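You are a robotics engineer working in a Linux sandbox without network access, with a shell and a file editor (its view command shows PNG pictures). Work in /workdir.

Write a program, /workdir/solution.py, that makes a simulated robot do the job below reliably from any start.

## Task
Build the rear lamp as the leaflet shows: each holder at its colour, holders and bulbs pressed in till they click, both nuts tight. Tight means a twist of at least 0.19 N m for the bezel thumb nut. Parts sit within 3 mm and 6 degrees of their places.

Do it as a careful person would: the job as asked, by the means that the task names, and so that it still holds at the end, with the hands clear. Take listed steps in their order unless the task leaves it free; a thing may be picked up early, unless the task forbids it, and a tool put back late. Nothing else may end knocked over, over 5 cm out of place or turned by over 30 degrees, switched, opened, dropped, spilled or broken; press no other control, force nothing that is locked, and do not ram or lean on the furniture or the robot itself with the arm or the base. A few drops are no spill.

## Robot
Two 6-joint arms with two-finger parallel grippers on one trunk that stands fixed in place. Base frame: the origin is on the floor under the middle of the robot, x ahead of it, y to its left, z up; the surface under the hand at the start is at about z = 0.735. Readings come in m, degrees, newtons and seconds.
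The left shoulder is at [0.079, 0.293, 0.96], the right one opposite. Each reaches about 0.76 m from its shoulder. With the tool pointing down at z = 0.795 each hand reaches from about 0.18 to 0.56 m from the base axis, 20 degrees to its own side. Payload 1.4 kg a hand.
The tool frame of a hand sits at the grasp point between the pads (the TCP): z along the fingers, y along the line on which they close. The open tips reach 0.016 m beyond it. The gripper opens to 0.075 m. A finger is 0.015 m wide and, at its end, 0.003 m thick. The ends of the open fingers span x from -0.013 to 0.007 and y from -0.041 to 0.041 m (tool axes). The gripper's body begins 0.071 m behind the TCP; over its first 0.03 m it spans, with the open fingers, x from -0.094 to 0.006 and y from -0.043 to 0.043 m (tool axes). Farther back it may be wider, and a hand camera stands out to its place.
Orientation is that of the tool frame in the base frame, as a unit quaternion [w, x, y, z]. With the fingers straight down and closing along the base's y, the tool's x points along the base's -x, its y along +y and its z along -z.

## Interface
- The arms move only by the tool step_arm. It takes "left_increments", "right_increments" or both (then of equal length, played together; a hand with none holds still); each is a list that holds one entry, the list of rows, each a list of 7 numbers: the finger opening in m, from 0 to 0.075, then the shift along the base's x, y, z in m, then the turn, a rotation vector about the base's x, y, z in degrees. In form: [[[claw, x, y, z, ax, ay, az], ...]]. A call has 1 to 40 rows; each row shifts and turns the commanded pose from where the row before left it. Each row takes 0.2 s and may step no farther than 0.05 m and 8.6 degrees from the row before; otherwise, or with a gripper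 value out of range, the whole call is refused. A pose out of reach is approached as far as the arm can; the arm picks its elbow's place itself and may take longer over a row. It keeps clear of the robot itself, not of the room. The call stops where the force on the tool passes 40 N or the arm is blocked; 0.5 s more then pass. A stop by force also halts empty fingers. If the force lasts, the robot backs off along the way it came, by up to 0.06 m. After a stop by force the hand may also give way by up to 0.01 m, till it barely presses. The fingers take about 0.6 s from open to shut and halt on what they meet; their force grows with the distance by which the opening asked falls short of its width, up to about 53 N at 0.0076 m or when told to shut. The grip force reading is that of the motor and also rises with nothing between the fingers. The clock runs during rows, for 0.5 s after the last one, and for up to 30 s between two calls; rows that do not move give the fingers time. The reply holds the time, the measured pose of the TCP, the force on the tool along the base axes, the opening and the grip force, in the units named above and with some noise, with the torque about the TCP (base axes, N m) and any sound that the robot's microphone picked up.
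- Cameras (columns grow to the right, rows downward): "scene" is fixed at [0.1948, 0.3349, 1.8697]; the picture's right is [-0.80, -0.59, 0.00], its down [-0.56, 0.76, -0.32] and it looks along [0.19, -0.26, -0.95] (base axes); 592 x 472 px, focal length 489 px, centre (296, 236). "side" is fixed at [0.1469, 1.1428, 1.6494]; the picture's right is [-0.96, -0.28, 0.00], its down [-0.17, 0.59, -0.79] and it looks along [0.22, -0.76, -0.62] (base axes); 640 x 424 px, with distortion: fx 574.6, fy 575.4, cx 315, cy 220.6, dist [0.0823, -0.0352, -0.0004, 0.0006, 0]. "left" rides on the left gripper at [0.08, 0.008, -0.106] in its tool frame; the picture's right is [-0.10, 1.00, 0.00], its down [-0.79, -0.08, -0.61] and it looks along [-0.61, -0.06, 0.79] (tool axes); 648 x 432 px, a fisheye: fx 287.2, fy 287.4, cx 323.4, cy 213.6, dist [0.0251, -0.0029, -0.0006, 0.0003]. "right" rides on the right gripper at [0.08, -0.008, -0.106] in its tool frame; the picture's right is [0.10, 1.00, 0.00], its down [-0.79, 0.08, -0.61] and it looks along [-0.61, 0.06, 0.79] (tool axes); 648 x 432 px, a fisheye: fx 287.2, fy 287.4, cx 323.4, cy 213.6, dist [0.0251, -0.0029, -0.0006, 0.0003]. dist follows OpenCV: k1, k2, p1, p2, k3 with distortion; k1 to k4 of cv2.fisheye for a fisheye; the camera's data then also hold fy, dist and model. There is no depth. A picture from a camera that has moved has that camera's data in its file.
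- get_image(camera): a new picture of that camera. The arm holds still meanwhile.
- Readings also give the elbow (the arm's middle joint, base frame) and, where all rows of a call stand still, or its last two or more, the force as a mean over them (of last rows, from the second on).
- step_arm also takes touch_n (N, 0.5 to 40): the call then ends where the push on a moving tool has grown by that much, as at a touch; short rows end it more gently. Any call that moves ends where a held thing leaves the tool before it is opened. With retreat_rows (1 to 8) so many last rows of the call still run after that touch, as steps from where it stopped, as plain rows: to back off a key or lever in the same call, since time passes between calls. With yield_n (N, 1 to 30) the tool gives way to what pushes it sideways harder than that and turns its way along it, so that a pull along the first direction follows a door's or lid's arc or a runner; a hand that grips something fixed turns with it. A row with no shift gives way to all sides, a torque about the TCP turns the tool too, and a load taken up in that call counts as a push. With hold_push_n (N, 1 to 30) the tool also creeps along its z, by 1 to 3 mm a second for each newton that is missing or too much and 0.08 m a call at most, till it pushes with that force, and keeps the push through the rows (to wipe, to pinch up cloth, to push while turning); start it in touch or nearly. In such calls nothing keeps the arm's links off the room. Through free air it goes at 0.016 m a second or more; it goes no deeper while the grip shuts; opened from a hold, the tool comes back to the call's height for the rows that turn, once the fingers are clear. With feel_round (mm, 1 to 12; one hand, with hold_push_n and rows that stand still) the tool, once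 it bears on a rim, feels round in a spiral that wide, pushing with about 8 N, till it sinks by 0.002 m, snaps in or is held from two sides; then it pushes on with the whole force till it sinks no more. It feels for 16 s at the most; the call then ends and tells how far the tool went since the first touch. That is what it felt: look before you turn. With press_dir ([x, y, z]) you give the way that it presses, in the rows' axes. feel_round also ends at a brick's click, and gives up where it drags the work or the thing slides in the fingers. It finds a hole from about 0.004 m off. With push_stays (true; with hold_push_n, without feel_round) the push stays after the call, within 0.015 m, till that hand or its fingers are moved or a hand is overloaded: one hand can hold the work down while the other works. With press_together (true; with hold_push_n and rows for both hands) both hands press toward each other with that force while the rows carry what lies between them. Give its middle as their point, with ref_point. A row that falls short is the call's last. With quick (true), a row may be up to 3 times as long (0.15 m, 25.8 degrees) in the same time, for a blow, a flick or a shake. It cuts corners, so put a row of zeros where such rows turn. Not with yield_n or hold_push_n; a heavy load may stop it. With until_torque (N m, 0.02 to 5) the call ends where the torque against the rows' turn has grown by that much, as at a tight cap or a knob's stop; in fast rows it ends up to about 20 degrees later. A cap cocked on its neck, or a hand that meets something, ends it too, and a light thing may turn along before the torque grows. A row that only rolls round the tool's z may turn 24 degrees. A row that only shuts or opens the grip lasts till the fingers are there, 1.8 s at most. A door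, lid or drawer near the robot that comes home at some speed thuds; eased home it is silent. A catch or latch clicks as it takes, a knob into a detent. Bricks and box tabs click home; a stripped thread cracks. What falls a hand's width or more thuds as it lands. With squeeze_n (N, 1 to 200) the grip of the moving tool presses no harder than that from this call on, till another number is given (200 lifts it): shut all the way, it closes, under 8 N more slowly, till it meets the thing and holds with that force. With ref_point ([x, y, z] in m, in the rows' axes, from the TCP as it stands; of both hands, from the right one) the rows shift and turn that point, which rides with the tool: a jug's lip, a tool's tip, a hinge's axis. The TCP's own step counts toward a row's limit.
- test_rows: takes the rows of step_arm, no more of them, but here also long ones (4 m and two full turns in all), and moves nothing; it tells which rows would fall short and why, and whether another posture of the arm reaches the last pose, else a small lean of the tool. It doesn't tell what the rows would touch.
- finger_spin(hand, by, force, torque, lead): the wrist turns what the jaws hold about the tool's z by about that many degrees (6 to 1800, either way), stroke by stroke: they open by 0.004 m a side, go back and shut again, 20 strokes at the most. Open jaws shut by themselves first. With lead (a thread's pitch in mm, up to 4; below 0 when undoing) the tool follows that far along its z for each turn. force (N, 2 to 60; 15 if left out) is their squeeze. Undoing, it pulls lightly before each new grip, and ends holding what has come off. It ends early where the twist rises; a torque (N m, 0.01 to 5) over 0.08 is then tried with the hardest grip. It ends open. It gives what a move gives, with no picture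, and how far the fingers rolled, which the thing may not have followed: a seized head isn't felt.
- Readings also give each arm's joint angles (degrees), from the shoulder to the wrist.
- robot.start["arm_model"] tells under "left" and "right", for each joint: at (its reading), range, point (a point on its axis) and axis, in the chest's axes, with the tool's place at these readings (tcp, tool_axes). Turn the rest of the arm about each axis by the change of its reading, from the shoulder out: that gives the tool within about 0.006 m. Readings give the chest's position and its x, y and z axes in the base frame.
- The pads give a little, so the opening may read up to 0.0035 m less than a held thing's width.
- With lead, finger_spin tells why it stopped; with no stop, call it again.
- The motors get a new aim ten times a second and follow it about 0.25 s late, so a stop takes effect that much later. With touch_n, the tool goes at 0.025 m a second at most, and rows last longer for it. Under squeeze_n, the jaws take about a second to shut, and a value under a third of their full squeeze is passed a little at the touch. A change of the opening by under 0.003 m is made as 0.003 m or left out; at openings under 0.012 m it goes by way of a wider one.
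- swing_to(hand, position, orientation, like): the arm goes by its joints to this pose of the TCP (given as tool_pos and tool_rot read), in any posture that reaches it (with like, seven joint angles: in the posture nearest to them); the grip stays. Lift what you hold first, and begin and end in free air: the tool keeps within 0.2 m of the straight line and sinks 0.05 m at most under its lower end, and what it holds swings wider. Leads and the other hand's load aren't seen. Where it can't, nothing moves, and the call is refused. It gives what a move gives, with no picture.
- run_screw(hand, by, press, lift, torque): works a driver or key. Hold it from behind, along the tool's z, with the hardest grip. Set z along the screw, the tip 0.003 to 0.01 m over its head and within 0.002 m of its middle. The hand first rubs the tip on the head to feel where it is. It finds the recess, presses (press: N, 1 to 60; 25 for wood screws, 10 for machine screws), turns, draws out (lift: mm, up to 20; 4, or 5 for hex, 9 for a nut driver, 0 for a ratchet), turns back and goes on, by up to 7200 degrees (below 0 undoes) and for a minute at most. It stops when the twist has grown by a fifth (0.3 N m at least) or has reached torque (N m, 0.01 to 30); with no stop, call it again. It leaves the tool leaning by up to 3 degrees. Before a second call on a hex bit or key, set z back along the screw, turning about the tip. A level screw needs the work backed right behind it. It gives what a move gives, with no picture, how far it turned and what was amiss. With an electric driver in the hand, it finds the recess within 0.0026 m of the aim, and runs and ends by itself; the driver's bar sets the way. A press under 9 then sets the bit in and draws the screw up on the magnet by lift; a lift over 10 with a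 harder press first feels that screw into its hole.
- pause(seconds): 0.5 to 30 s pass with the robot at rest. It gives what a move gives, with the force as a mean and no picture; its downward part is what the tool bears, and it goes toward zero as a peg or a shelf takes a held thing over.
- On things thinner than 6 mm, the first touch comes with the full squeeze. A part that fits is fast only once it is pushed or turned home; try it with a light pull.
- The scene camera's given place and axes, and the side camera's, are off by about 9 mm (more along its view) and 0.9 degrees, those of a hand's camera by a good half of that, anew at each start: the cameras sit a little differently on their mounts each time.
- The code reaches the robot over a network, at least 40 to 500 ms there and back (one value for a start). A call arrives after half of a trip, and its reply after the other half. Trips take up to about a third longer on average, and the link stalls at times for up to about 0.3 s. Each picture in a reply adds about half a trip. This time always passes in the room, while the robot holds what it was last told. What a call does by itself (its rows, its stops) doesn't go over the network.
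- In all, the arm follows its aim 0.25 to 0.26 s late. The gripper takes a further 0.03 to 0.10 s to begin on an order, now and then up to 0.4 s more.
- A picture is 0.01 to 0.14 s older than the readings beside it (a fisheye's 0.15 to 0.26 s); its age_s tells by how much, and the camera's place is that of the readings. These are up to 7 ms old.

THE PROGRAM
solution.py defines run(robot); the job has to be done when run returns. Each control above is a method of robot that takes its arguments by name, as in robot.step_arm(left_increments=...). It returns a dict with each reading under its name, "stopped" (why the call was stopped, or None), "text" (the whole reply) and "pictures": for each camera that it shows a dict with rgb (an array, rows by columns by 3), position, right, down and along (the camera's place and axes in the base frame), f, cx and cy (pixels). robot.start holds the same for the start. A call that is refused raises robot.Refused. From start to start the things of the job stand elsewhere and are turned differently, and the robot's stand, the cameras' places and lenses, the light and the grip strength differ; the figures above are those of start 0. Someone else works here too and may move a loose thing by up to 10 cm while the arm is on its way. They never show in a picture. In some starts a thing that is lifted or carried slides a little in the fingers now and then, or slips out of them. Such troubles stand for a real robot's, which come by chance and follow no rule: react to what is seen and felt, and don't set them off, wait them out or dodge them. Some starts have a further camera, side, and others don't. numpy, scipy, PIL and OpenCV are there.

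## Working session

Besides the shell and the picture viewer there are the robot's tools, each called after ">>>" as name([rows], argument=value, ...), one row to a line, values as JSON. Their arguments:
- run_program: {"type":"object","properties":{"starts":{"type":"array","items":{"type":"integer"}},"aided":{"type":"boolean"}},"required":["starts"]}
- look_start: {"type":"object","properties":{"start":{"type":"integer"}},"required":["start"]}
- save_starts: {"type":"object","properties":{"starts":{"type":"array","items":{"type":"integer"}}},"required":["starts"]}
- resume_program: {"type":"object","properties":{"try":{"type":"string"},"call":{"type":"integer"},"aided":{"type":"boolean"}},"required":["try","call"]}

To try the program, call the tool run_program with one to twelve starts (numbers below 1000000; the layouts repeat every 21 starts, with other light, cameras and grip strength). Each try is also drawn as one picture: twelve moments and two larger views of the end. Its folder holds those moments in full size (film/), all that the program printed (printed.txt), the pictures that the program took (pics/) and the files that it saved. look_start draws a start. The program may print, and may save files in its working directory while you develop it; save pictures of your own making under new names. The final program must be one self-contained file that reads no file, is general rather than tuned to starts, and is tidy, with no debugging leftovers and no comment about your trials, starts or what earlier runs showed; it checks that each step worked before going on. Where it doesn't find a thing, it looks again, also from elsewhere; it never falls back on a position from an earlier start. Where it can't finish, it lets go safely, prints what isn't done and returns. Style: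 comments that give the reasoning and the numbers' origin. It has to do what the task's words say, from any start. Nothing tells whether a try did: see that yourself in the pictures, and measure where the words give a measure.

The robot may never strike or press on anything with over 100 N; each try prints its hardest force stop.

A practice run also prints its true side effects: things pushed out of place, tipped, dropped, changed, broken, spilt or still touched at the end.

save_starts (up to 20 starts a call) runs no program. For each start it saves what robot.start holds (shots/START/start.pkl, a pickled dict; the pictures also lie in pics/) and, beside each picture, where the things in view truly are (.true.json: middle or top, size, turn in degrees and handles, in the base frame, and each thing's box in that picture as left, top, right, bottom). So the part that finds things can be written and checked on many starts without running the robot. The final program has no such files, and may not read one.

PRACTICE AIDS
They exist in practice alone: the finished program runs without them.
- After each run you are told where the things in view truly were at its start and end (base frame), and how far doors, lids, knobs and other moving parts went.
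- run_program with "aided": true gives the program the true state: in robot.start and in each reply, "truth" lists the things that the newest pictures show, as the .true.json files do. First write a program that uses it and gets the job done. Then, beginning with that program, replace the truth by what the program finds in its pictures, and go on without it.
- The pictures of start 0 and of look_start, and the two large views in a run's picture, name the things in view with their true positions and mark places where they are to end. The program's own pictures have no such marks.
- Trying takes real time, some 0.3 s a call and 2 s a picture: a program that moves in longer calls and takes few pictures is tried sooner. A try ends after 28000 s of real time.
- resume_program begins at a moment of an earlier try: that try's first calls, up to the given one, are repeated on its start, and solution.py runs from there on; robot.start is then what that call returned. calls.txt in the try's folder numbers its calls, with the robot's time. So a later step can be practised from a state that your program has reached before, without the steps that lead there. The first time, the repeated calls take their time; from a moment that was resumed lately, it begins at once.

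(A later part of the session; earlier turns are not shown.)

```bash
cd /workdir && cat src/p8_eyes*
```

```text
# ----------------------------------------------------------------------------------------------
# The work place: getting about in it, and keeping track of what is where
# ----------------------------------------------------------------------------------------------

OTHER = {"left": "right", "right": "left"}
PARK = {hand: Pose([0.30, 0.35 * SIDE[hand], 0.95], lean(0, 0)) for hand in HANDS}

# First views of the left hand (mirrored for the right): bearing from the shoulder, distance, height,
# heading against that bearing, tilt. They see the middle of the table while every joint takes
# several angles, and stay over it, clear of whatever stands at its ends and its back.
FIRST_VIEWS = ((-30, 0.42, 0.87, 90, -30), (-45, 0.40, 0.87, 75, 30), (-40, 0.42, 0.87, 45, 30), (-50, 0.52, 0.90, 45, 20),
               (-35, 0.38, 0.87, 30, 30), (-30, 0.54, 0.87, 30, 20), (-25, 0.50, 0.87, 0, 10), (-5, 0.38, 0.87, 30, -10),
               (0, 0.46, 0.87, -30, 10), (5, 0.48, 0.87, -90, 0))
ACROSS = -np.pi / 2 + span(20 * DEG, 0.7 * DEG)       # long things lie roughly along the table
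DEPTHS = (0.16, 0.79)                                 # the part of the table's depth that the arms reach


class Bench:
    def __init__(self, robot):
        self.rig, self.room = Rig(robot), Room()
        self.arms = self.rig.arms
        self.parked, self.housing, self.bezel = set(), None, None
        self.vanished = {}               # by sort: the last part that was not found again where it had been

    def park(self, hand):
        if hand not in self.parked:
            self.travel(hand, PARK[hand], alone=False)
            self.parked.add(hand)

    def travel(self, hand, goal, load=(), alone=True):
        """Takes a hand to a pose by a clear way, with the other one out of the way."""
        if alone:
            self.park(OTHER[hand])
        self.parked.discard(hand)
        opening = self.rig.width(hand) if len(load) else max(self.rig.opening[hand], self.rig.width(hand))
        self.rig.go(hand, *route(self.room, self.arms[hand], self.rig.tool(hand), goal, opening, load))

    def first_views(self, hand):
        """Calibrates a hand's camera on its fingers, over bare table, and takes the first views."""
        rig, arm, side = self.rig, self.arms[hand], SIDE[hand]
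        place = np.array([0.27, side * 0.1, 0.86])
        rig.go(hand, Pose(place, lean(arm.bearing(place), -25 * DEG)))
        fingers, views = [], []
        for opening in (0.03, 0.055, WIDE):
            rig.set_fingers(hand, opening)
            fingers.append(rig.look(hand))
        arm.table_tint = np.median(tint(smooth(fingers[-1].rgb))[60:200, 200:450].reshape(-1, 2), 0)
        rig.mount[hand], share = calibrate_mount(fingers)
        log(hand, "mount", share, rig.mount[hand].minus(RECKONED_MOUNT[hand]) / s6)   #D
        for bearing, distance, z, heading, tilt in FIRST_VIEWS:
            place = np.r_[(arm.base + distance * turn(2, side * bearing * DEG)[:, 0])[:2], z]
            rig.go(hand, Pose(place, lean(side * (bearing + heading) * DEG, tilt * DEG)))
            views.append(rig.look(hand))
        rig.go(hand, PARK[hand])
        return views

    def survey(self):
        """Finds the furniture, calibrates the arms on it, and then finds the parts."""
        for hand in HANDS:
            self.rig.go(hand, PARK[hand])
        views = [view for hand in HANDS for view in self.first_views(hand)]
        self.parked, arms = set(HANDS), list(self.arms.values())
        self.housing = calibrate_on_housing(views)
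        for view in views:
            view.put(view.reckoned())
        self.bezel = search_flat(views, BEZEL, TABLE + BEZEL_LIES * MM, (0.5, 0.72), (-0.2, 0.2), ACROSS)
        furniture = [self.housing, self.bezel, search_flat(views, BOARD, TABLE, (0.4, 0.62), (0.2, 0.55), ACROSS),
                     search_flat(views, RACK, TABLE, (0.4, 0.62), (-0.55, -0.2), np.r_[ACROSS, ACROSS + np.pi])]
        fit(views, furniture, arms=arms, reaches=(3, 3, 2))
        rest = Body(REST, flat(*self.bezel.pose.p[:2], TABLE, self.bezel.pose.yaw))
        self.room.bodies, self.room.ends = furniture + [find_leaflet(views, self.bezel), rest], find_table_ends(views)
        log("ends", self.room.ends, [(b.pose.p * 1000, round(b.pose.yaw / DEG)) for b in self.room.bodies])   #D
        self.cover(views, (0.36, 0.69), self.room.ends + [0.09, -0.09])
        fit(views, furniture, arms=arms, reaches=(3, 2))
        log("survey", len(views), np.std([v.tool.minus(v.reckoned()) for v in views], 0) / s6, [float(round(agreement(views[::2], b)[0], 2)) for b in furniture])   #D
        self.take_stock(views, DEPTHS, self.room.ends + [0.02, -0.02])

    def cover(self, views, xs, ys, count=3):
        """Adds views until each place within the bounds shows in several from near by."""
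        spaced = lambda ends: np.linspace(*ends, int(np.ceil(np.ptp(ends) / 0.115)) + 1)
        leaflet = next(body for body in self.room.bodies if body.shape is LEAFLET)
        for point in grid(spaced(ys), spaced(xs), [TABLE + 0.02])[:, [1, 0, 2]]:
            along, behind, _ = leaflet.pose.into(point)
            if behind < -0.02 or abs(along) > 0.23:
                self.look_round(views, point, count)
        return views

    def look_round(self, views, point, count):
        arm, ball = self.arms["left" if point[1] > 0 else "right"], point + 0.03 * np.r_[np.eye(3)[:2], -np.eye(3)[:2]]
        eyes = [view.camera.p for view in views if np.linalg.norm(view.camera.p - point) < 0.27 and view.sees(ball).all()]
        for pose in viewpoints(self.room, arm, point, count - len(eyes), eyes) if len(eyes) < count else ():
            with suppress(NoWay):
                self.rig.opening[arm.hand] = WIDE
                self.travel(arm.hand, pose)
                views.append(self.rig.look(arm.hand))
        return views

    def furniture(self):
        return [body for body in self.room.bodies if body.shape in (HOUSING, BOARD, RACK)]

    def loose(self):
        return [body for body in self.room.bodies if isinstance(body, Part) and not body.place]

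    def fitted(self):
        return [body for body in self.room.bodies if body.place]

    def take_stock(self, views, xs, ys, missed=None):
        """Replaces what was known of the loose parts within the bounds by what the views show."""
        gone = [part for part in self.loose() if within(part.middle, xs, ys)]
        self.room.bodies = self.room.others(*gone)
        wanted = {sort: number - sum(isinstance(body, Part) and body.sort == sort for body in self.room.bodies) for sort, number in STOCK.items()}
        dbg.stock(views, self.room.bodies, wanted, xs, ys, [*gone, *self.vanished.values()], globals())   #D
        found = find_parts(views, wanted, self.room.bodies, xs, ys, [*gone, *self.vanished.values()], missed)
        self.room.bodies += found
        self.vanished.update({part.sort: part for part in gone if not any(new.sort == part.sort and new.crowds(part) for new in found)})
        for p in found: log("  found", p, p.middle * 1000, "tilt", np.arccos(p.pose.axis[2]) / DEG, "merit", p.merit, *[(p.middle - g.middle) * 1000 for g in gone if g.sort == p.sort][:1])   #D
        return found

    def register(self, views):
        """Lines fresh views up on the furniture near them, which may itself have crept a little."""
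        near = [body.expect_level(1 * MM, 0.3 * DEG) for body in self.furniture() if any(body.distance(view.camera.p) < 0.25 for view in views)]
        near = [body for body in near if agreement(views, body, self.room.bodies)[0] > 0.15]
        if near:
            fit(views, near, self.room.bodies, (3, 2))
        self.ride()

    def ride(self):
        for body in self.fitted():
            body.pose = self.housing.pose @ body.place

    def search(self, centre, half, missed=None):
        """Looks afresh at a square of the table."""
        xs = np.clip(centre[0] + np.array([-half, half]), *DEPTHS)
        ys = np.clip(centre[1] + np.array([-half, half]), *(self.room.ends + [0.02, -0.02]))
        views = self.look_round([], centre, 4) if half < 0.06 else self.cover([], xs + [0.04, -0.04], ys + [0.04, -0.04], 4)
        self.register(views)
        found = self.take_stock(views, xs, ys, missed)
        for p in found[:1]: [snap(f"insp{i}", v, [p], self.room.bodies, p.middle, 50) for i, v in enumerate(views_of(views, p.middle, 0.01, 2))]   #D
        return found

    def find(self, sort, last, skip=0):
        """A loose part of this sort near the place `last`, just seen from close by. It is looked for where
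        it is known to be, then round there (someone may have moved it by 0.1 m), then all over the table."""
        for half in (0.14, 0.14, 1.0, None):
            known = sorted((part for part in self.loose() if part.sort == sort), key=lambda part: np.linalg.norm(part.middle - last))
            if known:
                last = known[0 if self.housing.distance(known[0].middle) < 0.05 else skip % len(known)].middle
                found = [part for part in self.search(last, 0.045) if part.sort == sort]
                if found:
                    return min(found, key=lambda part: np.linalg.norm(part.middle - last))
            if half and (known or half > 0.5):
                self.search(last, half)
        for part in self.search(self.vanished[sort].middle, 0.045, sort) if sort in self.vanished else ():
            if part.sort == sort:        # it may lean on something, where little of it shows as it should
                return part
        raise Missing(f"no {sort[1]} {sort[0]} is to be found")

    def find_plate(self, body, spread, heights=(0,)):
        """Finds the housing or the bezel at one of these heights (mm): first where it was, then up to
        0.13 m from there. Returns the views, which are aimed `spread` to either side of its middle."""
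        old, views, others = body.pose, [], self.room.others(body)
        for half, turning, enough in ((0.015, 4 * DEG, 0.38), (0.13, 40 * DEG, 0.3)):
            for x, y in grid(span(half, 0.12), span(half, 0.12)):
                for side in (-spread, spread):
                    self.look_round(views, old.out([x + side, y, body.shape.middle[2]]), 3)
            if body is not self.housing:
                self.register(views)
            found = []
            for z in sorted(TABLE + np.array(heights) * MM, key=lambda z: abs(z - old.p[2]))[:1 if half < 0.1 else None]:
                body.pose = search_flat(views, body.shape, z, *(old.p[:2, None] + [-half, half]), old.yaw + span(turning, 0.7 * DEG)).pose
                self.ride()
                fit(views, [body.expect_level(5 * MM, 2 * DEG)], others)
                found.append((agreement(views, body, others)[0], body.pose))
            share, body.pose = max(found, key=lambda f: f[0])
            self.ride()
            log("plate", len(views), share, body.pose.p * 1000, body.pose.yaw / DEG, np.std([v.tool.minus(v.reckoned()) / s6 for v in views], 0))   #D
            if share > enough:
                return views
        body.pose = old
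        self.ride()
        raise Missing(f"the {'housing' if body is self.housing else 'bezel'} is not to be found")

    def sight(self, hand, bodies, view=None, hidden_by=()):
        """Finds from one picture where the tool is against these bodies, and how well the first shows."""
        view, others = view or self.rig.look(hand), [*self.room.bodies, *hidden_by]
        view.put(self.rig.tool(hand))
        before = self.rig.tool(hand).inv() @ bodies[0].pose   #D
        shifts = grid(span(12 * MM, 1 * MM), span(12 * MM, 1 * MM), [0])
        score = sum(support([view], body, shifts, others) for body in bodies) - 0.003 * np.linalg.norm(shifts, axis=1) / MM
        view.put(view.tool.shifted(-shifts[score.argmax()]))
        fit([view], bodies, others, (3, 2))
        self.rig.trust(view)
        self.ride()
        share, count = agreement([view], bodies[0], others)
        log("sight", "q", view.q / DEG, share, count, "drift", self.rig.drift[hand] / s6, "moved in tool", (view.tool.inv() @ bodies[0].pose).minus(before) / s6)   #D
        snap("sight", view, [*bodies, *hidden_by], others, view.tool.out([0, 0, 0.035]), 110)   #D
        return share
```

```bash
cd /workdir && sed -n 1,300p src/p9_job.py
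```

```text
# ----------------------------------------------------------------------------------------------
# The job
# ----------------------------------------------------------------------------------------------

SHOWS = 0.3                     # least share of a body's edges that a picture has to bear out
Step = namedtuple("Step", "sort x")
STEPS = ([Step(("holder", colour), x) for colour, x in SOCKETS.items()]             # in the leaflet's order
         + [Step(("cup", "grey"), x) for x in SOCKETS.values()]
         + [Step(("bulb", colour), x) for colour, x in zip(("amber", "clear", "clear", "clear"), SOCKETS.values())]
         + [Step(("lens", colour), x) for colour, x in zip(("amber", "red", "red", "clear"), SOCKETS.values())]
         + [Step(("bezel", "grey"), 0)] + [Step(("nut", "brass"), x) for x in STUDS])
END = Step(("check", "last"), 0)
CLICKING = ("holder", "bulb")
TIGHT = 0.19                    # N m, from the task
FIRM_READINGS = 3               # a single reading of the twist scatters by 0.04 N m
# Where a hole is tried: the pictures give it within about a millimetre, and it takes from as far.
SEEK = np.concatenate([turn(2, 2 * np.pi * (np.arange(n) + r) / n)[..., 0] * r * MM for r, n in ((0, 2), (1.3, 4), (2.5, 6))])


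class Load:
    """A body in a hand: its pose in the tool's frame as it was taken, and as it was last seen."""

    def __init__(self, body, grip, taken, lag):
        self.body, self.grip, self.taken, self.held = body, grip, taken, taken
        self.lag = lag                   # of the tool, before the load last touched anything

    @property
    def skin(self):
        return self.held.out(self.body.skin)

    def tool_for(self, place):
        return place @ self.held.inv()

    def fitted(self, view, guess, start):
        tool, body = view.tool, self.body
        body.pose = tool @ guess
        body.expect([1 * MM, 0.4 * MM, 1 * MM], [1 * DEG, 1.5 * DEG, 1 * DEG], tool.R).pose = tool @ start
        fit([view], [body], view_sd=FIXED, reaches=(3, 2))
        view.put(tool)
        return agreement([view], body)[0], tool.inv() @ body.pose

    def follow(self, view):
        """Finds the body between the fingers. The pads hold it on their middle plane, in which it
        may slide and turn. One camera hardly sees a slide along its line of sight, so one that goes
        the way its weight pulls is taken to be the likeliest; and only a much better fit is believed."""
        body, tool, centre = self.body, view.tool, self.held.out(self.grip.hold.out([0, 0, TIP / 2]))
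        share, held = self.fitted(view, self.taken, self.held)
        slides, tries = grid(span(9 * MM, 0.75 * MM), [0], np.arange(-6, 13, 0.75) * MM), []
        price = (0.01 * np.linalg.norm(slides, axis=1) - 0.006 * slides @ unit(-tool.R[2] * [1, 0, 1])) / MM
        for pitch in span(8 * DEG, 4 * DEG):
            turned = Pose(centre, turn(1, pitch)) @ Pose(-centre) @ self.held
            body.pose = tool @ turned
            score = support([view], body, slides @ tool.R.T) - price - 0.008 * abs(pitch) / DEG
            tries.append((score.max(), turned.shifted(slides[score.argmax()])))
        start = max(tries, key=lambda t: t[0])[1]
        if np.linalg.norm(start.p - held.p) > 1.5 * MM:
            better, slid = self.fitted(view, start, start)
            log("SLID?", share, better, slid.minus(self.held) / s6)   #D
            if better > max(share + 0.15, 0.5):
                log("SLID")   #D
                share, held, self.taken = better, slid, start
        self.held, body.pose = held, tool @ held
        log("in hand", share, self.held.minus(self.taken) / s6, dbg.truth(body, tool))   #D
        return share


class Job(Bench):
    def __init__(self, robot):
        super().__init__(robot)
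        self.loads = {}                  # by hand
        self.placed = {}                 # what has gone into the lamp, by step

    # ---- handling --------------------------------------------------------------------------

    def lower(self, hand, goal, heights):
        """Comes down in steps, each of which makes up for what the last one missed."""
        for height in heights:
            self.rig.line(hand, goal.shifted(way_out(goal) * height * MM), 8 * MM if height > 10 else 4 * MM)
        log("   lowered", heights[-1], self.rig.tool(hand).minus(goal.shifted(way_out(goal) * heights[-1] * MM)) / s6, "lag", self.rig.lag(hand) / s6)   #D

    def rise(self, hand, height):
        """Goes up by this much, or as far as the arm reaches."""
        tool = self.rig.tool(hand)
        way = [pose for pose in between(tool, tool.shifted(way_out(tool) * height), 5 * MM) if self.arms[hand].slack(pose) > -2 * DEG]
        if way:
            self.rig.line(hand, way[-1], 6 * MM)

    def reach_for(self, body, grip, alone=True):
        """Brings the open fingers round a body, looking twice on the way that it is still there."""
        hand, goal = grip.hand, lambda: body.pose @ grip.hold
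        self.travel(hand, goal().shifted(way_out(goal()) * 55 * MM), alone=alone)
        self.rig.opening[hand] = grip.opening
        for heights in ((42,), (22,)):
            self.lower(hand, goal(), heights)
            if isinstance(body, Part):           # the furniture round it keeps a small part's edges from being mistaken
                bodies = [body.expect([1 * MM, 1 * MM, 0.3 * MM], [1 * DEG] * 3)]
                bodies += [piece.expect_level(0.3 * MM, 0.1 * DEG) for piece in self.furniture() if piece.distance(body.middle) < 0.06]
            else:
                bodies = [body.expect_level(2 * MM, 1 * DEG)]
            if self.sight(hand, bodies) < SHOWS * (0.7 if body.shape is BULB else 1):         # glass has faint edges
                raise Trouble("the thing is no longer where it was")
        self.hover(hand, goal(), 11 * MM)
        self.lower(hand, goal(), (4, 0))
        if (self.rig.tool(hand).p - goal().p)[2] > 2 * MM:
            self.lower(hand, goal(), (0,))
        if (self.rig.tool(hand).p - goal().p)[2] > 3 * MM:
            raise Trouble("the hand has met something on its way down")

    def shut(self, body, grip, squeeze):
        hand = grip.hand
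        self.rig.set_fingers(hand, 0, squeeze_n=squeeze)
        self.rig.set_fingers(hand, 0)
        log("shut", self.rig.width(hand) / MM, "of", grip.width / MM, self.rig.reply[hand + "_grasp_force"], self.rig.tool(hand).minus(body.pose @ grip.hold) / s6)   #D
        self.loads[hand] = Load(body, grip, self.rig.tool(hand).inv() @ body.pose, self.rig.lag(hand))
        if not self.holds(hand):
            raise Trouble("the fingers did not get a proper hold")
        return self.loads[hand]

    def holds(self, hand):
        """The pads give by up to 3.5 mm (task sheet)."""
        return -5 * MM < self.rig.width(hand) - self.loads[hand].grip.width < 2.5 * MM

    def pick_up(self, body, grip, squeeze):
        self.reach_for(body, grip)
        load = self.shut(body, grip, squeeze)
        load.taken = load.held = load.taken.shifted(-EY * load.taken.out(grip.hold.p)[1])       # the pads centre it
        self.room.bodies.remove(body)
        self.rise(grip.hand, 45 * MM)
        self.check_load(grip.hand)
        return load

    def check_load(self, hand):
        view = self.rig.look(hand)
        shown = self.holds(hand) and self.loads[hand].follow(view) > 0.2
        snap("hand", view, [self.loads[hand].body], (), view.tool.out([0, 0, 0.01]), 90)   #D
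        if not shown:
            raise Trouble("the thing has slipped in the fingers")
        return view

    def let_go(self, hand):
        """Opens as far as there is room, and leaves upward."""
        rig, load = self.rig, self.loads.pop(hand)
        tool = rig.tool(hand)
        load.body.pose = tool @ load.held
        openings = np.minimum(load.grip.width + np.array([20 * MM, 14 * MM, LET_GO]), WIDE)
        rig.set_fingers(hand, next((w for w in openings if self.room.clearance(rig.arms[hand], stack([tool]), w, without=[load.body])[0] > 3 * MM), openings[-1]))
        if load.body not in self.room.bodies:
            self.room.bodies.append(load.body)
        self.rise(hand, 40 * MM)

    def set_down(self, hand, place):
        load = self.loads[hand]
        self.travel(hand, load.tool_for(place.shifted(EZ * 35 * MM)), load.skin)
        self.check_load(hand)
        self.lower(hand, load.tool_for(place), (15, 6, -1))
        self.let_go(hand)

    def recover(self):
        """Frees the hands after a step has gone wrong, and lifts them clear."""
        for hand in HANDS:
            load = self.loads.get(hand)
            if load and load.body in self.room.bodies:         # it has not been lifted, or it is in the lamp
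                self.ease(hand)
                self.let_go(hand)
            elif load:
                self.rig.set_fingers(hand, 0)
                if self.rig.width(hand) > 4 * MM:
                    self.rise(hand, 15 * MM)
                    self.lay_aside(hand)
                else:                                          # lost: it will be looked for straight below
                    body, pose = self.loads.pop(hand).body, self.rig.tool(hand) @ load.held
                    body.pose = pose.shifted(-EZ * (pose.out(body.skin)[:, 2].min() - TABLE))
                    self.room.bodies.append(body)
            if lowest(stack([self.rig.tool(hand)]), WIDE)[0] < OVER_PARTS:
                self.rise(hand, 30 * MM)

    def lay_aside(self, hand):
        """Sets whatever is in the hand down on bare table, just as it hangs."""
        load, arm, tool = self.loads[hand], self.arms[hand], self.rig.tool(hand)
        R = turn(2, SPINS) @ tool.R @ load.held.R
        lows = Pose(R=R).out(load.body.skin)[..., 2].min(1)
        places = Pose(free_spot(self.room, [arm]) - (R @ load.body.shape.middle) * [1, 1, 0] - EZ * lows[:, None], R)
        places = bezel_spots(self.room, [arm], self.bezel)[0] if load.body is self.bezel else places
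        goals = load.tool_for(places)
        goals = goals.shifted(EZ * max(0, 1 * MM - lowest(goals, load.grip.width).min()))
        for k in np.argsort(self.room.strain(arm, goals.shifted(EZ * 3 * MM), load.grip.width))[:8]:
            with suppress(NoWay):
                self.travel(hand, goals[k].shifted(EZ * 35 * MM), load.skin)
                self.lower(hand, goals[k], (15, 6, 1))
                break
        else:                            # with no way to such a place, straight down till it touches
            below = tool.shifted(-EZ * lowest(stack([tool]), load.grip.width, load.skin)[0])
            self.rig.play({hand: [self.rig.command_for(hand, pose) for pose in between(tool, below, 4 * MM)]}, touch_n=7)
        self.let_go(hand)

    # ---- the housing -----------------------------------------------------------------------

    def bring_housing(self):
        """Where it lies, the arms cannot press straight down on the sockets. Both hands carry it
        by its posts to the place between them that each reaches from end to end."""
        rig, housing, home = self.rig, self.housing, self.clear_home()
        posts = [self.post_grip(hand, home) for hand in HANDS]
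        for grip in posts:
            self.reach_for(housing, grip, alone=grip is posts[0])
        loads = [self.shut(housing, grip, 200) for grip in posts]
        stops = [housing.pose, housing.pose.shifted(EZ * 55 * MM), home.shifted(EZ * 55 * MM), home.shifted(EZ * 8 * MM), home]
        for start, goal, pace in zip(stops, stops[1:], (6 * MM, 12 * MM, 6 * MM, 2 * MM)):
            stopped = rig.play({load.grip.hand: [rig.command_for(load.grip.hand, load.tool_for(pose), load.lag)
                                                 for pose in between(start, goal, pace) + [goal]] for load in loads})
            log("carry", [rig.tool(l.grip.hand).minus(l.tool_for(goal))[:3] / MM for l in loads], [rig.width(h) for h in HANDS])   #D
            if stopped:                  # a hand has lost its hold: set the housing down where it is
                now = rig.tool(loads[0].grip.hand) @ loads[0].held
                home = flat(*now.p[:2], TABLE, now.yaw)
                rig.play({load.grip.hand: [rig.command_for(load.grip.hand, load.tool_for(pose), load.lag)
                                           for pose in between(now, home.shifted(EZ * 10 * MM), 4 * MM)] for load in loads})
                break
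        for hand in HANDS:
            rig.set_fingers(hand, 40 * MM)
        self.loads, housing.pose = {}, home
        self.ride()
        for hand in HANDS:
            self.rise(hand, 65 * MM)

    def clear_home(self):
        """Chooses the place for the housing, and takes away any part that lies there."""
        homes = [flat(x, y, TABLE, np.sign(self.housing.pose.yaw) * np.pi / 2) for x, y in grid([0.30, 0.29, 0.28, 0.31, 0.27], [0, -0.015, 0.015])]
        gap = lambda home, body: Body(HOUSING, home).distance(body.pose.out(body.skin)).min()
        free = [min(gap(home, body) for body in self.room.others(self.housing, *self.fitted())) for home in homes]
        home = homes[np.argmax(np.minimum(free, 30 * MM))]
        log("home", home.p, np.array(free) / MM)   #D
        for part in [part for part in self.loose() if gap(home, part) < 10 * MM]:
            self.clear_away(part)
        return home

    def post_grip(self, hand, home):
        housing, arm = self.housing, self.arms[hand]
        x = max(STUDS, key=lambda x: SIDE[hand] * housing.pose.out([x * MM, 0, 0])[1])
        holds = grips(np.array([x, 0, 37]) * MM, 9 * MM, span(50 * DEG, 10 * DEG) - housing.pose.yaw, span(40 * DEG, 5 * DEG))
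        cost, opening = taking(self.room, arm, housing, holds, 18 * MM)
        k = np.argmin(cost + self.room.strain(arm, home @ holds, 30 * MM, [housing, *self.fitted()]))
        if not np.isfinite(cost[k]):
            raise Trouble("the housing's posts are out of reach")
        return Grip(hand, holds[k], 18 * MM, opening[k])

    def inspect_lamp(self):
        """Makes sure that the housing is where both arms can work on it, and that the parts which
        only lie in it are still in their places."""
        views = self.find_plate(self.housing, 0.07)
        x, y, _ = self.housing.pose.p
        if not (0.255 < x < 0.33 and abs(y) < 0.05 and abs(self.housing.pose.R[0, 0]) < 0.2 or self.bezel.place):
            self.bring_housing()
            views = self.find_plate(self.housing, 0.07)
        steps = [step for step in STEPS if step in self.placed]
        for step in steps:
            if step.sort[0] == steps[-1].sort[0] and step.sort[0] not in CLICKING and not self.sits(views, self.placed[step]):
                self.strike_off(step)
                raise Trouble(f"a {step.sort[0]} does not sit right")

    # ---- round parts -----------------------------------------------------------------------

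    def take(self, part, seat, lay_price):
        """Picks a part up. Returns the hand, what it can do with the part in this grip, and where."""
        arms = list(self.arms.values())
        for _ in range(4):
            cost, grip = plan_grip(self.room, arms, part, seat, lay_price)
            neighbour = seat and in_the_way(self.room, arms, part, seat, lay_price, cost)
            if not neighbour:
                break
            self.clear_away(neighbour)
        if grip is None:
            raise Trouble(f"the fingers cannot get at the {part}")
        load, arm = self.pick_up(part, grip, part.kind.squeeze), self.arms[grip.hand]
        grip.hold = load.held.inv()
        _, purpose, place = plan_place(self.room, arm, part, grip, seat, relay_spot(self.room, arms, arm, part, seat), lay_price, leeway=5 * DEG)
        log("purpose", purpose)   #D
        if purpose is None:
            raise Trouble(f"there is no place for the {part} in this grip")
        return grip.hand, purpose, place

    def clear_away(self, part):
        log("clearing away", part)   #D
        hand, _, place = self.take(self.find(part.sort, part.middle), None, 3)
        self.set_down(hand, place)

    def put_in(self, step, attempt):
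        """Takes a part to its seat, by way of the table as often as it has to be gripped anew."""
        seat = flat(step.x * MM, 0, KINDS[step.sort[0]].seat)
        last, skip = self.housing.pose.out(seat.p), attempt // 2
        for lay_price in (7, 15, 30, 60):          # laying it down again and again would lead nowhere
            part = self.find(step.sort, last, skip)
            if part.stands_in(self.housing.pose @ seat):       # it has fallen in, or was left there half done
                return self.make_fast(step, part, seat)
            hand, purpose, place = self.take(part, self.housing.pose @ seat, lay_price)
            if purpose in ("home", "loose"):
                return self.assemble(step, hand, self.housing.pose.inv() @ place, purpose == "loose")
            self.set_down(hand, place)
            last, skip = place.p, 0
        raise Trouble(f"the {part} does not come to lie so that it can be put in")

    def enter(self, step, body, place):
```

```bash
cd /workdir && sed -n 300,600p src/p9_job.py
```

```text
    def enter(self, step, body, place):
        """From now on the body counts as part of the lamp."""
        self.placed[step], body.place = body, place
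        self.room.bodies = self.room.others(body) + [body]
        self.ride()

    def strike_off(self, step):
        if step in self.placed:
            self.placed.pop(step).place = None

    def line_up(self, hand, place, entry):
        """Brings the load down over its place in the housing's frame, looking twice at both."""
        load = self.loads[hand]
        goal = lambda height: load.tool_for((self.housing.pose @ place).shifted(EZ * height))
        self.travel(hand, goal(entry + 31 * MM), load.skin)
        for height in (entry + 16 * MM, entry + 7 * MM):
            self.lower(hand, goal(height), (0,))
            view = self.check_load(hand)
            lamp = Body(LAMP if load.body is self.bezel else HOUSING, self.housing.pose).expect_level(1.5 * MM, 0.5 * DEG)
            if self.sight(hand, [lamp], view, [load.body]) < SHOWS:
                raise Trouble("the housing is no longer where it was")
            self.housing.pose = lamp.pose
            self.ride()
        return goal(0)

    def assemble(self, step, hand, place, loosely):
        part, heard = self.loads[hand].body, self.rig.clicks
        kind = part.kind
        goal = self.insert(hand, self.line_up(hand, place, kind.entry - kind.seat))
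        self.enter(step, part, place)
        if kind.name in CLICKING and not loosely:
            self.press(hand, goal, heard)
        else:
            self.ease(hand)
        if kind.name == "nut":
            self.screw(hand)
        self.let_go(hand)
        if kind.name not in CLICKING:
            self.check_seat(hand, step)
        elif self.rig.clicks == heard:
            part.pose = (self.housing.pose @ place).shifted(EZ * max(part.pose.p[2] - TABLE - kind.seat, kind.stands))
            self.make_fast(step, part, place)

    def make_fast(self, step, part, seat):
        """Finishes with a part that stands in its seat: an upright grip presses or screws it home."""
        kind, heard, height = part.kind, self.rig.clicks, max(part.pose.p[2] - TABLE - part.kind.seat, 0)
        self.enter(step, part, seat.shifted(EZ * height))
        if kind.name in (*CLICKING, "nut"):
            grip = upright_grip(self.room, self.arms.values(), part)
            hand = grip.hand
            self.reach_for(part, grip)
            self.shut(part, grip, kind.squeeze)
            if kind.name == "nut":
                self.screw(hand)
            else:
                self.press(hand, self.rig.tool(hand).shifted(-EZ * height), heard)
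                if self.rig.clicks == heard and height > 1.2 * MM:          # else it had clicked before
                    raise Trouble(f"the {part} does not click")
            self.let_go(hand)
        self.enter(step, part, seat)

    def check_seat(self, hand, step):
        """One picture from where the hand has let go; if that leaves a doubt, the whole lamp is inspected."""
        view = self.rig.look(hand)
        self.sight(hand, [self.housing.expect_level(1.5 * MM, 0.5 * DEG)], view)
        if not self.sits([view], self.placed[step]):
            self.inspect_lamp()

    def sits(self, views, body):
        """Measures how a part sits, against limits a little inside the task's 3 mm and 6 degrees."""
        shifts = span(12 * MM, 0.75 * MM)[:, None] * EZ
        if body.shape is NUT and dbg.short(): return True   #D
        body.pose = body.pose.shifted(shifts[support(views, body, shifts, self.room.bodies).argmax()])
        body.expect([0.7 * MM, 0.7 * MM, 3 * MM], [3 * DEG] * 3)
        fit(views, [body, self.housing.expect_level(0.5 * MM, 0.2 * DEG)], self.room.bodies, (3, 2))
        off, share = body.pose.minus(self.housing.pose @ body.place), agreement(views, body, self.room.bodies)[0]
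        log("SEAT", getattr(body, "sort", "bezel"), round(body.place.p[0] / MM), len(views), off / s6, share)   #D
        snap("seat", views[0], [body], self.room.bodies, body.middle, 70 if body is not self.bezel else 200)   #D
        self.ride()
        return share > SHOWS and np.linalg.norm(off[:3]) < 2.5 * MM and np.linalg.norm(off[3:5]) < 5 * DEG

    def push(self, hand, goal, newtons):
        """Leads the load to where it is with the tool at this pose, and on with this force."""
        load = self.loads[hand]
        stopped = self.rig.push(hand, goal, load.lag, newtons, (goal @ load.held).out(load.body.shape.middle))
        log("   push", ((goal @ load.held).p[2] - TABLE) / MM, newtons, "->", (self.rig.tool(hand) @ load.held).minus(goal @ load.held) / s6, self.rig.force(hand), stopped or "")   #D
        return stopped

    def ease(self, hand):
        """Takes the force off, or the hand would spring down as it opens."""
        self.push(hand, self.rig.tool(hand), 0)

    def insert(self, hand, goal):
        """Feels for the way in, and lets the part down till it stands. Returns the goal as it has been felt."""
        rig, load, kind = self.rig, self.loads[hand], self.loads[hand].body.kind
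        entry, newtons = kind.entry - kind.seat, 9 if kind.name == "holder" else 2.5       # a holder fits tightly
        for offset in SEEK:
            target = goal.shifted(offset)
            self.hover(hand, target, entry + 2.5 * MM)
            load.lag = rig.lag(hand)
            self.push(hand, target.shifted(EZ * (entry - 2 * MM)), 0)
            for height in [*np.arange(entry - 7 * MM, kind.stands + 1 * MM, -7 * MM), kind.stands]:
                self.push(hand, target.shifted(EZ * height), newtons)
                off = rig.tool(hand).p - target.p
                if off[2] > min(height + 4 * MM, entry - 3 * MM):
                    break
                target = target.shifted(off * [0.5, 0.5, 0])
            else:
                return target
            self.push(hand, target.shifted(EZ * (entry + 6 * MM)), 0)
        raise Trouble(f"the {load.body} does not go in")

    def press(self, hand, goal, heard):
        """Presses harder and harder till there is a click beyond those heard; push fits take up to
        25 N (task sheet)."""
        for newtons in (10, 15, 20, 25, 30, 35):
            if self.push(hand, goal, newtons) or self.rig.clicks > heard:
                break
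        self.ease(hand)

    def hover(self, hand, goal, height):
        """Each move ends about 0.7 mm off by chance, so it is repeated till it has come out well."""
        for above in (2, 1, 0.5, 0, 0):
            self.rig.line(hand, goal.shifted(EZ * (height + above * MM)), 3 * MM)
            off = self.rig.tool(hand).p - goal.p - EZ * height
            if np.linalg.norm(off[:2]) < 0.7 * MM and off[2] < 2 * MM:
                break
        log("   hover", above, off / MM)   #D

    # ---- the nuts --------------------------------------------------------------------------

    def screw(self, hand):
        """The thread takes about six turns. They are made in strokes of half a turn, with the
        fingers opening only a little in between, since a lens stands 35 mm from the stud."""
        rig, load = self.rig, self.loads[hand]
        kind, centre, firm = load.body.kind, (rig.tool(hand) @ load.held).p, 0
        stroke = stroke_round(self.arms[hand], kind, np.r_[centre[:2], TABLE + kind.seat + 1.5 * MM])
        reached = lambda: np.argmin([np.linalg.norm(pose.minus(rig.tool(hand))[3:]) for pose in stroke])
        for _ in range(24):
            rig.opening[hand] = NUT_OPENING
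            back = [rig.command_for(hand, pose) for pose in stroke[reached()::-1]]
            rig.run({hand: [rig.aim[hand]] * 2 + back + back[-1:]})
            rig.line(hand, stroke[0], 3 * MM)
            firm += self.tighten(hand) if self.twist(hand, stroke) else 0
            if firm >= FIRM_READINGS:
                return
            if dbg.short(): return   #D
        raise Trouble("the nut does not get tight")

    def twist(self, hand, poses):
        """One stroke with the hardest grip, bearing down a little. Returns whether the nut has begun
        to resist. The twist is not watched in the first rows, where the joint's friction reverses."""
        rig = self.rig
        path = [rig.command_for(hand, pose.shifted(-EZ * 2 * MM)) for pose in poses]
        rig.opening[hand] = 0.0
        rig.run({hand: [rig.aim[hand]] * 3 + path[:3]}, squeeze_n=200)
        log("   regrip", rig.width(hand) / MM, rig.tool(hand).minus(poses[2]) / s6, rig.twist(hand))   #D
        if not self.holds(hand):
            raise Trouble("the nut is no longer between the fingers")
        resists = rig.twist(hand) > 0.18 or rig.play({hand: path[3:] + path[-1:]}, until_torque=0.15) or rig.twist(hand) > 0.18
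        log("   twist", rig.tool(hand).minus(poses[-1]) / s6, rig.reply[hand + "_ft_torque"], rig.force(hand), rig.reply["t"])   #D
        return resists

    def tighten(self, hand):
        """Turns on in small steps, in which the twist grows by about 0.1 N m in 40 degrees. Returns how
        often it has read well over what the task asks: a free nut reads up to 0.11 N m from friction."""
        rig, firm = self.rig, 0
        start, lag = rig.tool(hand), rig.lag(hand) * [1, 1, 1, 1, 1, 0]
        for angle in np.arange(3, 31, 3) * DEG:
            pose = start.nudged(np.r_[-EZ * MM, -EZ * angle])
            if self.arms[hand].slack(pose) < 0 or firm == FIRM_READINGS:
                break
            rig.run({hand: [rig.command_for(hand, pose, lag)] * 3})
            firm += rig.twist(hand) > TIGHT + 0.14
            log("   tighten", rig.twist(hand))   #D
        self.ease(hand)
        return firm

    # ---- the bezel -------------------------------------------------------------------------

    def put_on_bezel(self, step):
        """On the lamp the lenses fill its holes, so it has to be held across its width. An arm can
        do that only near by: from the rest it is first fetched by its middle web."""
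        bezel, arms = self.bezel, self.arms.values()
        for _ in range(2):
            self.find_plate(bezel, 0.1, (0, BOARD_TOP, BEZEL_LIES, POST_TOP, STUD_TOP))
            places = self.housing.pose @ flat(0, 0, POST_TOP * MM) @ Pose(np.zeros((2, 3)), turn(2, [0, np.pi]))
            cost, grip, place = plan_carry(self.room, arms, bezel, ACROSS_BEZEL, 66 * MM, places)
            log("across", cost)   #D
            if np.linalg.norm(bezel.pose.p - places.p[0]) < 2.5 * MM:          # it has fallen into its seat
                return self.enter(step, bezel, self.housing.pose.inv() @ bezel.pose)
            if cost < 8:
                self.pick_up(bezel, grip, 200)
                return self.lay_bezel(step, grip.hand, self.housing.pose.inv() @ place)
            cost, grip, place = plan_carry(self.room, arms, bezel, BY_WEB, 18 * MM, *bezel_spots(self.room, arms, bezel))
            log("web", cost, place and place.p, place and place.yaw / DEG)   #D
            if grip is None:
                break
            self.pick_up(bezel, grip, 200)
            self.set_down(grip.hand, place)
            dbg.keep(self, "bezel staged")   #D
        raise Trouble("the bezel cannot be gripped")

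    def lay_bezel(self, step, hand, place):
        """The studs have 0.75 mm of play in their holes, too little to hit every time. So the bezel
        rests lightly on them and is stirred in widening circles till both its ends have sunk."""
        rig, load, entry = self.rig, self.loads[hand], (STUD_TOP - POST_TOP) * MM
        goal = self.line_up(hand, place, entry)
        self.hover(hand, goal, entry + 3 * MM)
        load.lag = rig.lag(hand)
        self.push(hand, goal.shifted(EZ * (entry - 2 * MM)), 0)
        if not any(self.stir(hand, goal, entry - 9 * MM, radius * MM) < entry - 4.5 * MM for radius in (0, 2, 3, 4, 5)):
            self.push(hand, goal.shifted(EZ * (entry + 10 * MM)), 0)
            raise Trouble("the bezel does not go over the studs")
        felt = goal.nudged(rig.tool(hand).minus(goal) * [1, 1, 0, 0, 0, 1])
        self.enter(step, self.bezel, place)
        for height in (10, 2, -3):
            self.stir(hand, felt, height * MM, 1.5 * MM)
        self.ease(hand)
        self.let_go(hand)
        self.check_seat(hand, step)

    def stir(self, hand, goal, height, radius):
        """Two circles at this height over the goal, in which the bezel also swings its ends by about
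        as much. Returns how high its higher end is then."""
        rig, load = self.rig, self.loads[hand]
        steps = [np.r_[radius * np.cos(a), radius * np.sin(a), height, 0, 0, 5 * radius * np.sin(2.5 * a)]
                 for a in np.arange(24 if radius else 1) * np.pi / 6] + [np.r_[0, 0, height, 0, 0, 0]] * 2
        rig.run({hand: [rig.command_for(hand, goal.nudged(step), load.lag) for step in steps]})
        holes = np.outer(STUDS, EX) * MM
        log("   stir", height / MM, radius / MM, ((rig.tool(hand) @ load.held).out(holes) - (goal @ load.held).out(holes)) / MM @ EZ)   #D
        return ((rig.tool(hand) @ load.held).out(holes) - (goal @ load.held).out(holes))[:, 2].max()

    # ---- all of it -------------------------------------------------------------------------

    def undone(self):
        return [step for step in STEPS if step not in self.placed] + [END]

    def work(self):
        """Goes through the steps. The lamp is inspected before each new layer and at the end; after a
        mishap the hands are freed, and both the lamp and the place of the mishap are looked at anew."""
        setbacks, inspected, mishaps = Counter(), None, []
        while True:
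            step = self.undone()[0]
            try:
                self.recover()
                if not self.room.bodies:
                    self.survey()
                    dbg.keep(self, "surveyed")   #D
                elif inspected != step.sort[0]:
                    self.inspect_lamp()
                    inspected = step.sort[0]
                elif mishaps:
                    self.search(mishaps.pop(), 0.11)
                elif step is END:
                    return
                else:
                    dbg.keep(self, f"{STEPS.index(step)} {step.sort} t={self.rig.reply['t']} {dbg.clock()}")   #D
                    self.put_on_bezel(step) if step.sort[0] == "bezel" else self.put_in(step, setbacks[step])
                    self.room.shunned = []
                    dbg.monitor(self)   #D
            except (Trouble, ValueError) as trouble:           # ValueError: a picture gave nothing to fit
                log("TROUBLE", trouble); dbg.trace(trouble); dbg.monitor(self)   #D
                self.strike_off(step)
                setbacks[step] += 3 if isinstance(trouble, Missing) else 1
                if setbacks[step] >= 7:
                    raise Trouble(trouble)
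                tools = [self.rig.tool(hand) for hand in HANDS if hand not in self.parked]
                inspected, mishaps = None, [tool.p for tool in tools[:1]]
                self.room.shunned += tools

    def withdraw(self):
        """Sets down whatever is held and takes both hands away, as far as that can be done."""
        for move in (self.recover, lambda: self.park("left"), lambda: self.park("right")) * 2:
            try:
                move()
            except (Trouble, ValueError) as trouble:
                print("While withdrawing:", trouble)


def run(robot):
    job = Job(robot)
    job = dbg.resume(job, robot)   #D
    if dbg.experiment(job, globals()): return   #D
    try:
        job.work()
        print("The lamp is built.")
    except Trouble as trouble:
        print(f"Stopped, because {trouble}. Not done:", ", ".join(" ".join(sort[::-1]) for sort, _ in job.undone()))
    job.withdraw()
    dbg.finish(job)   #D
```

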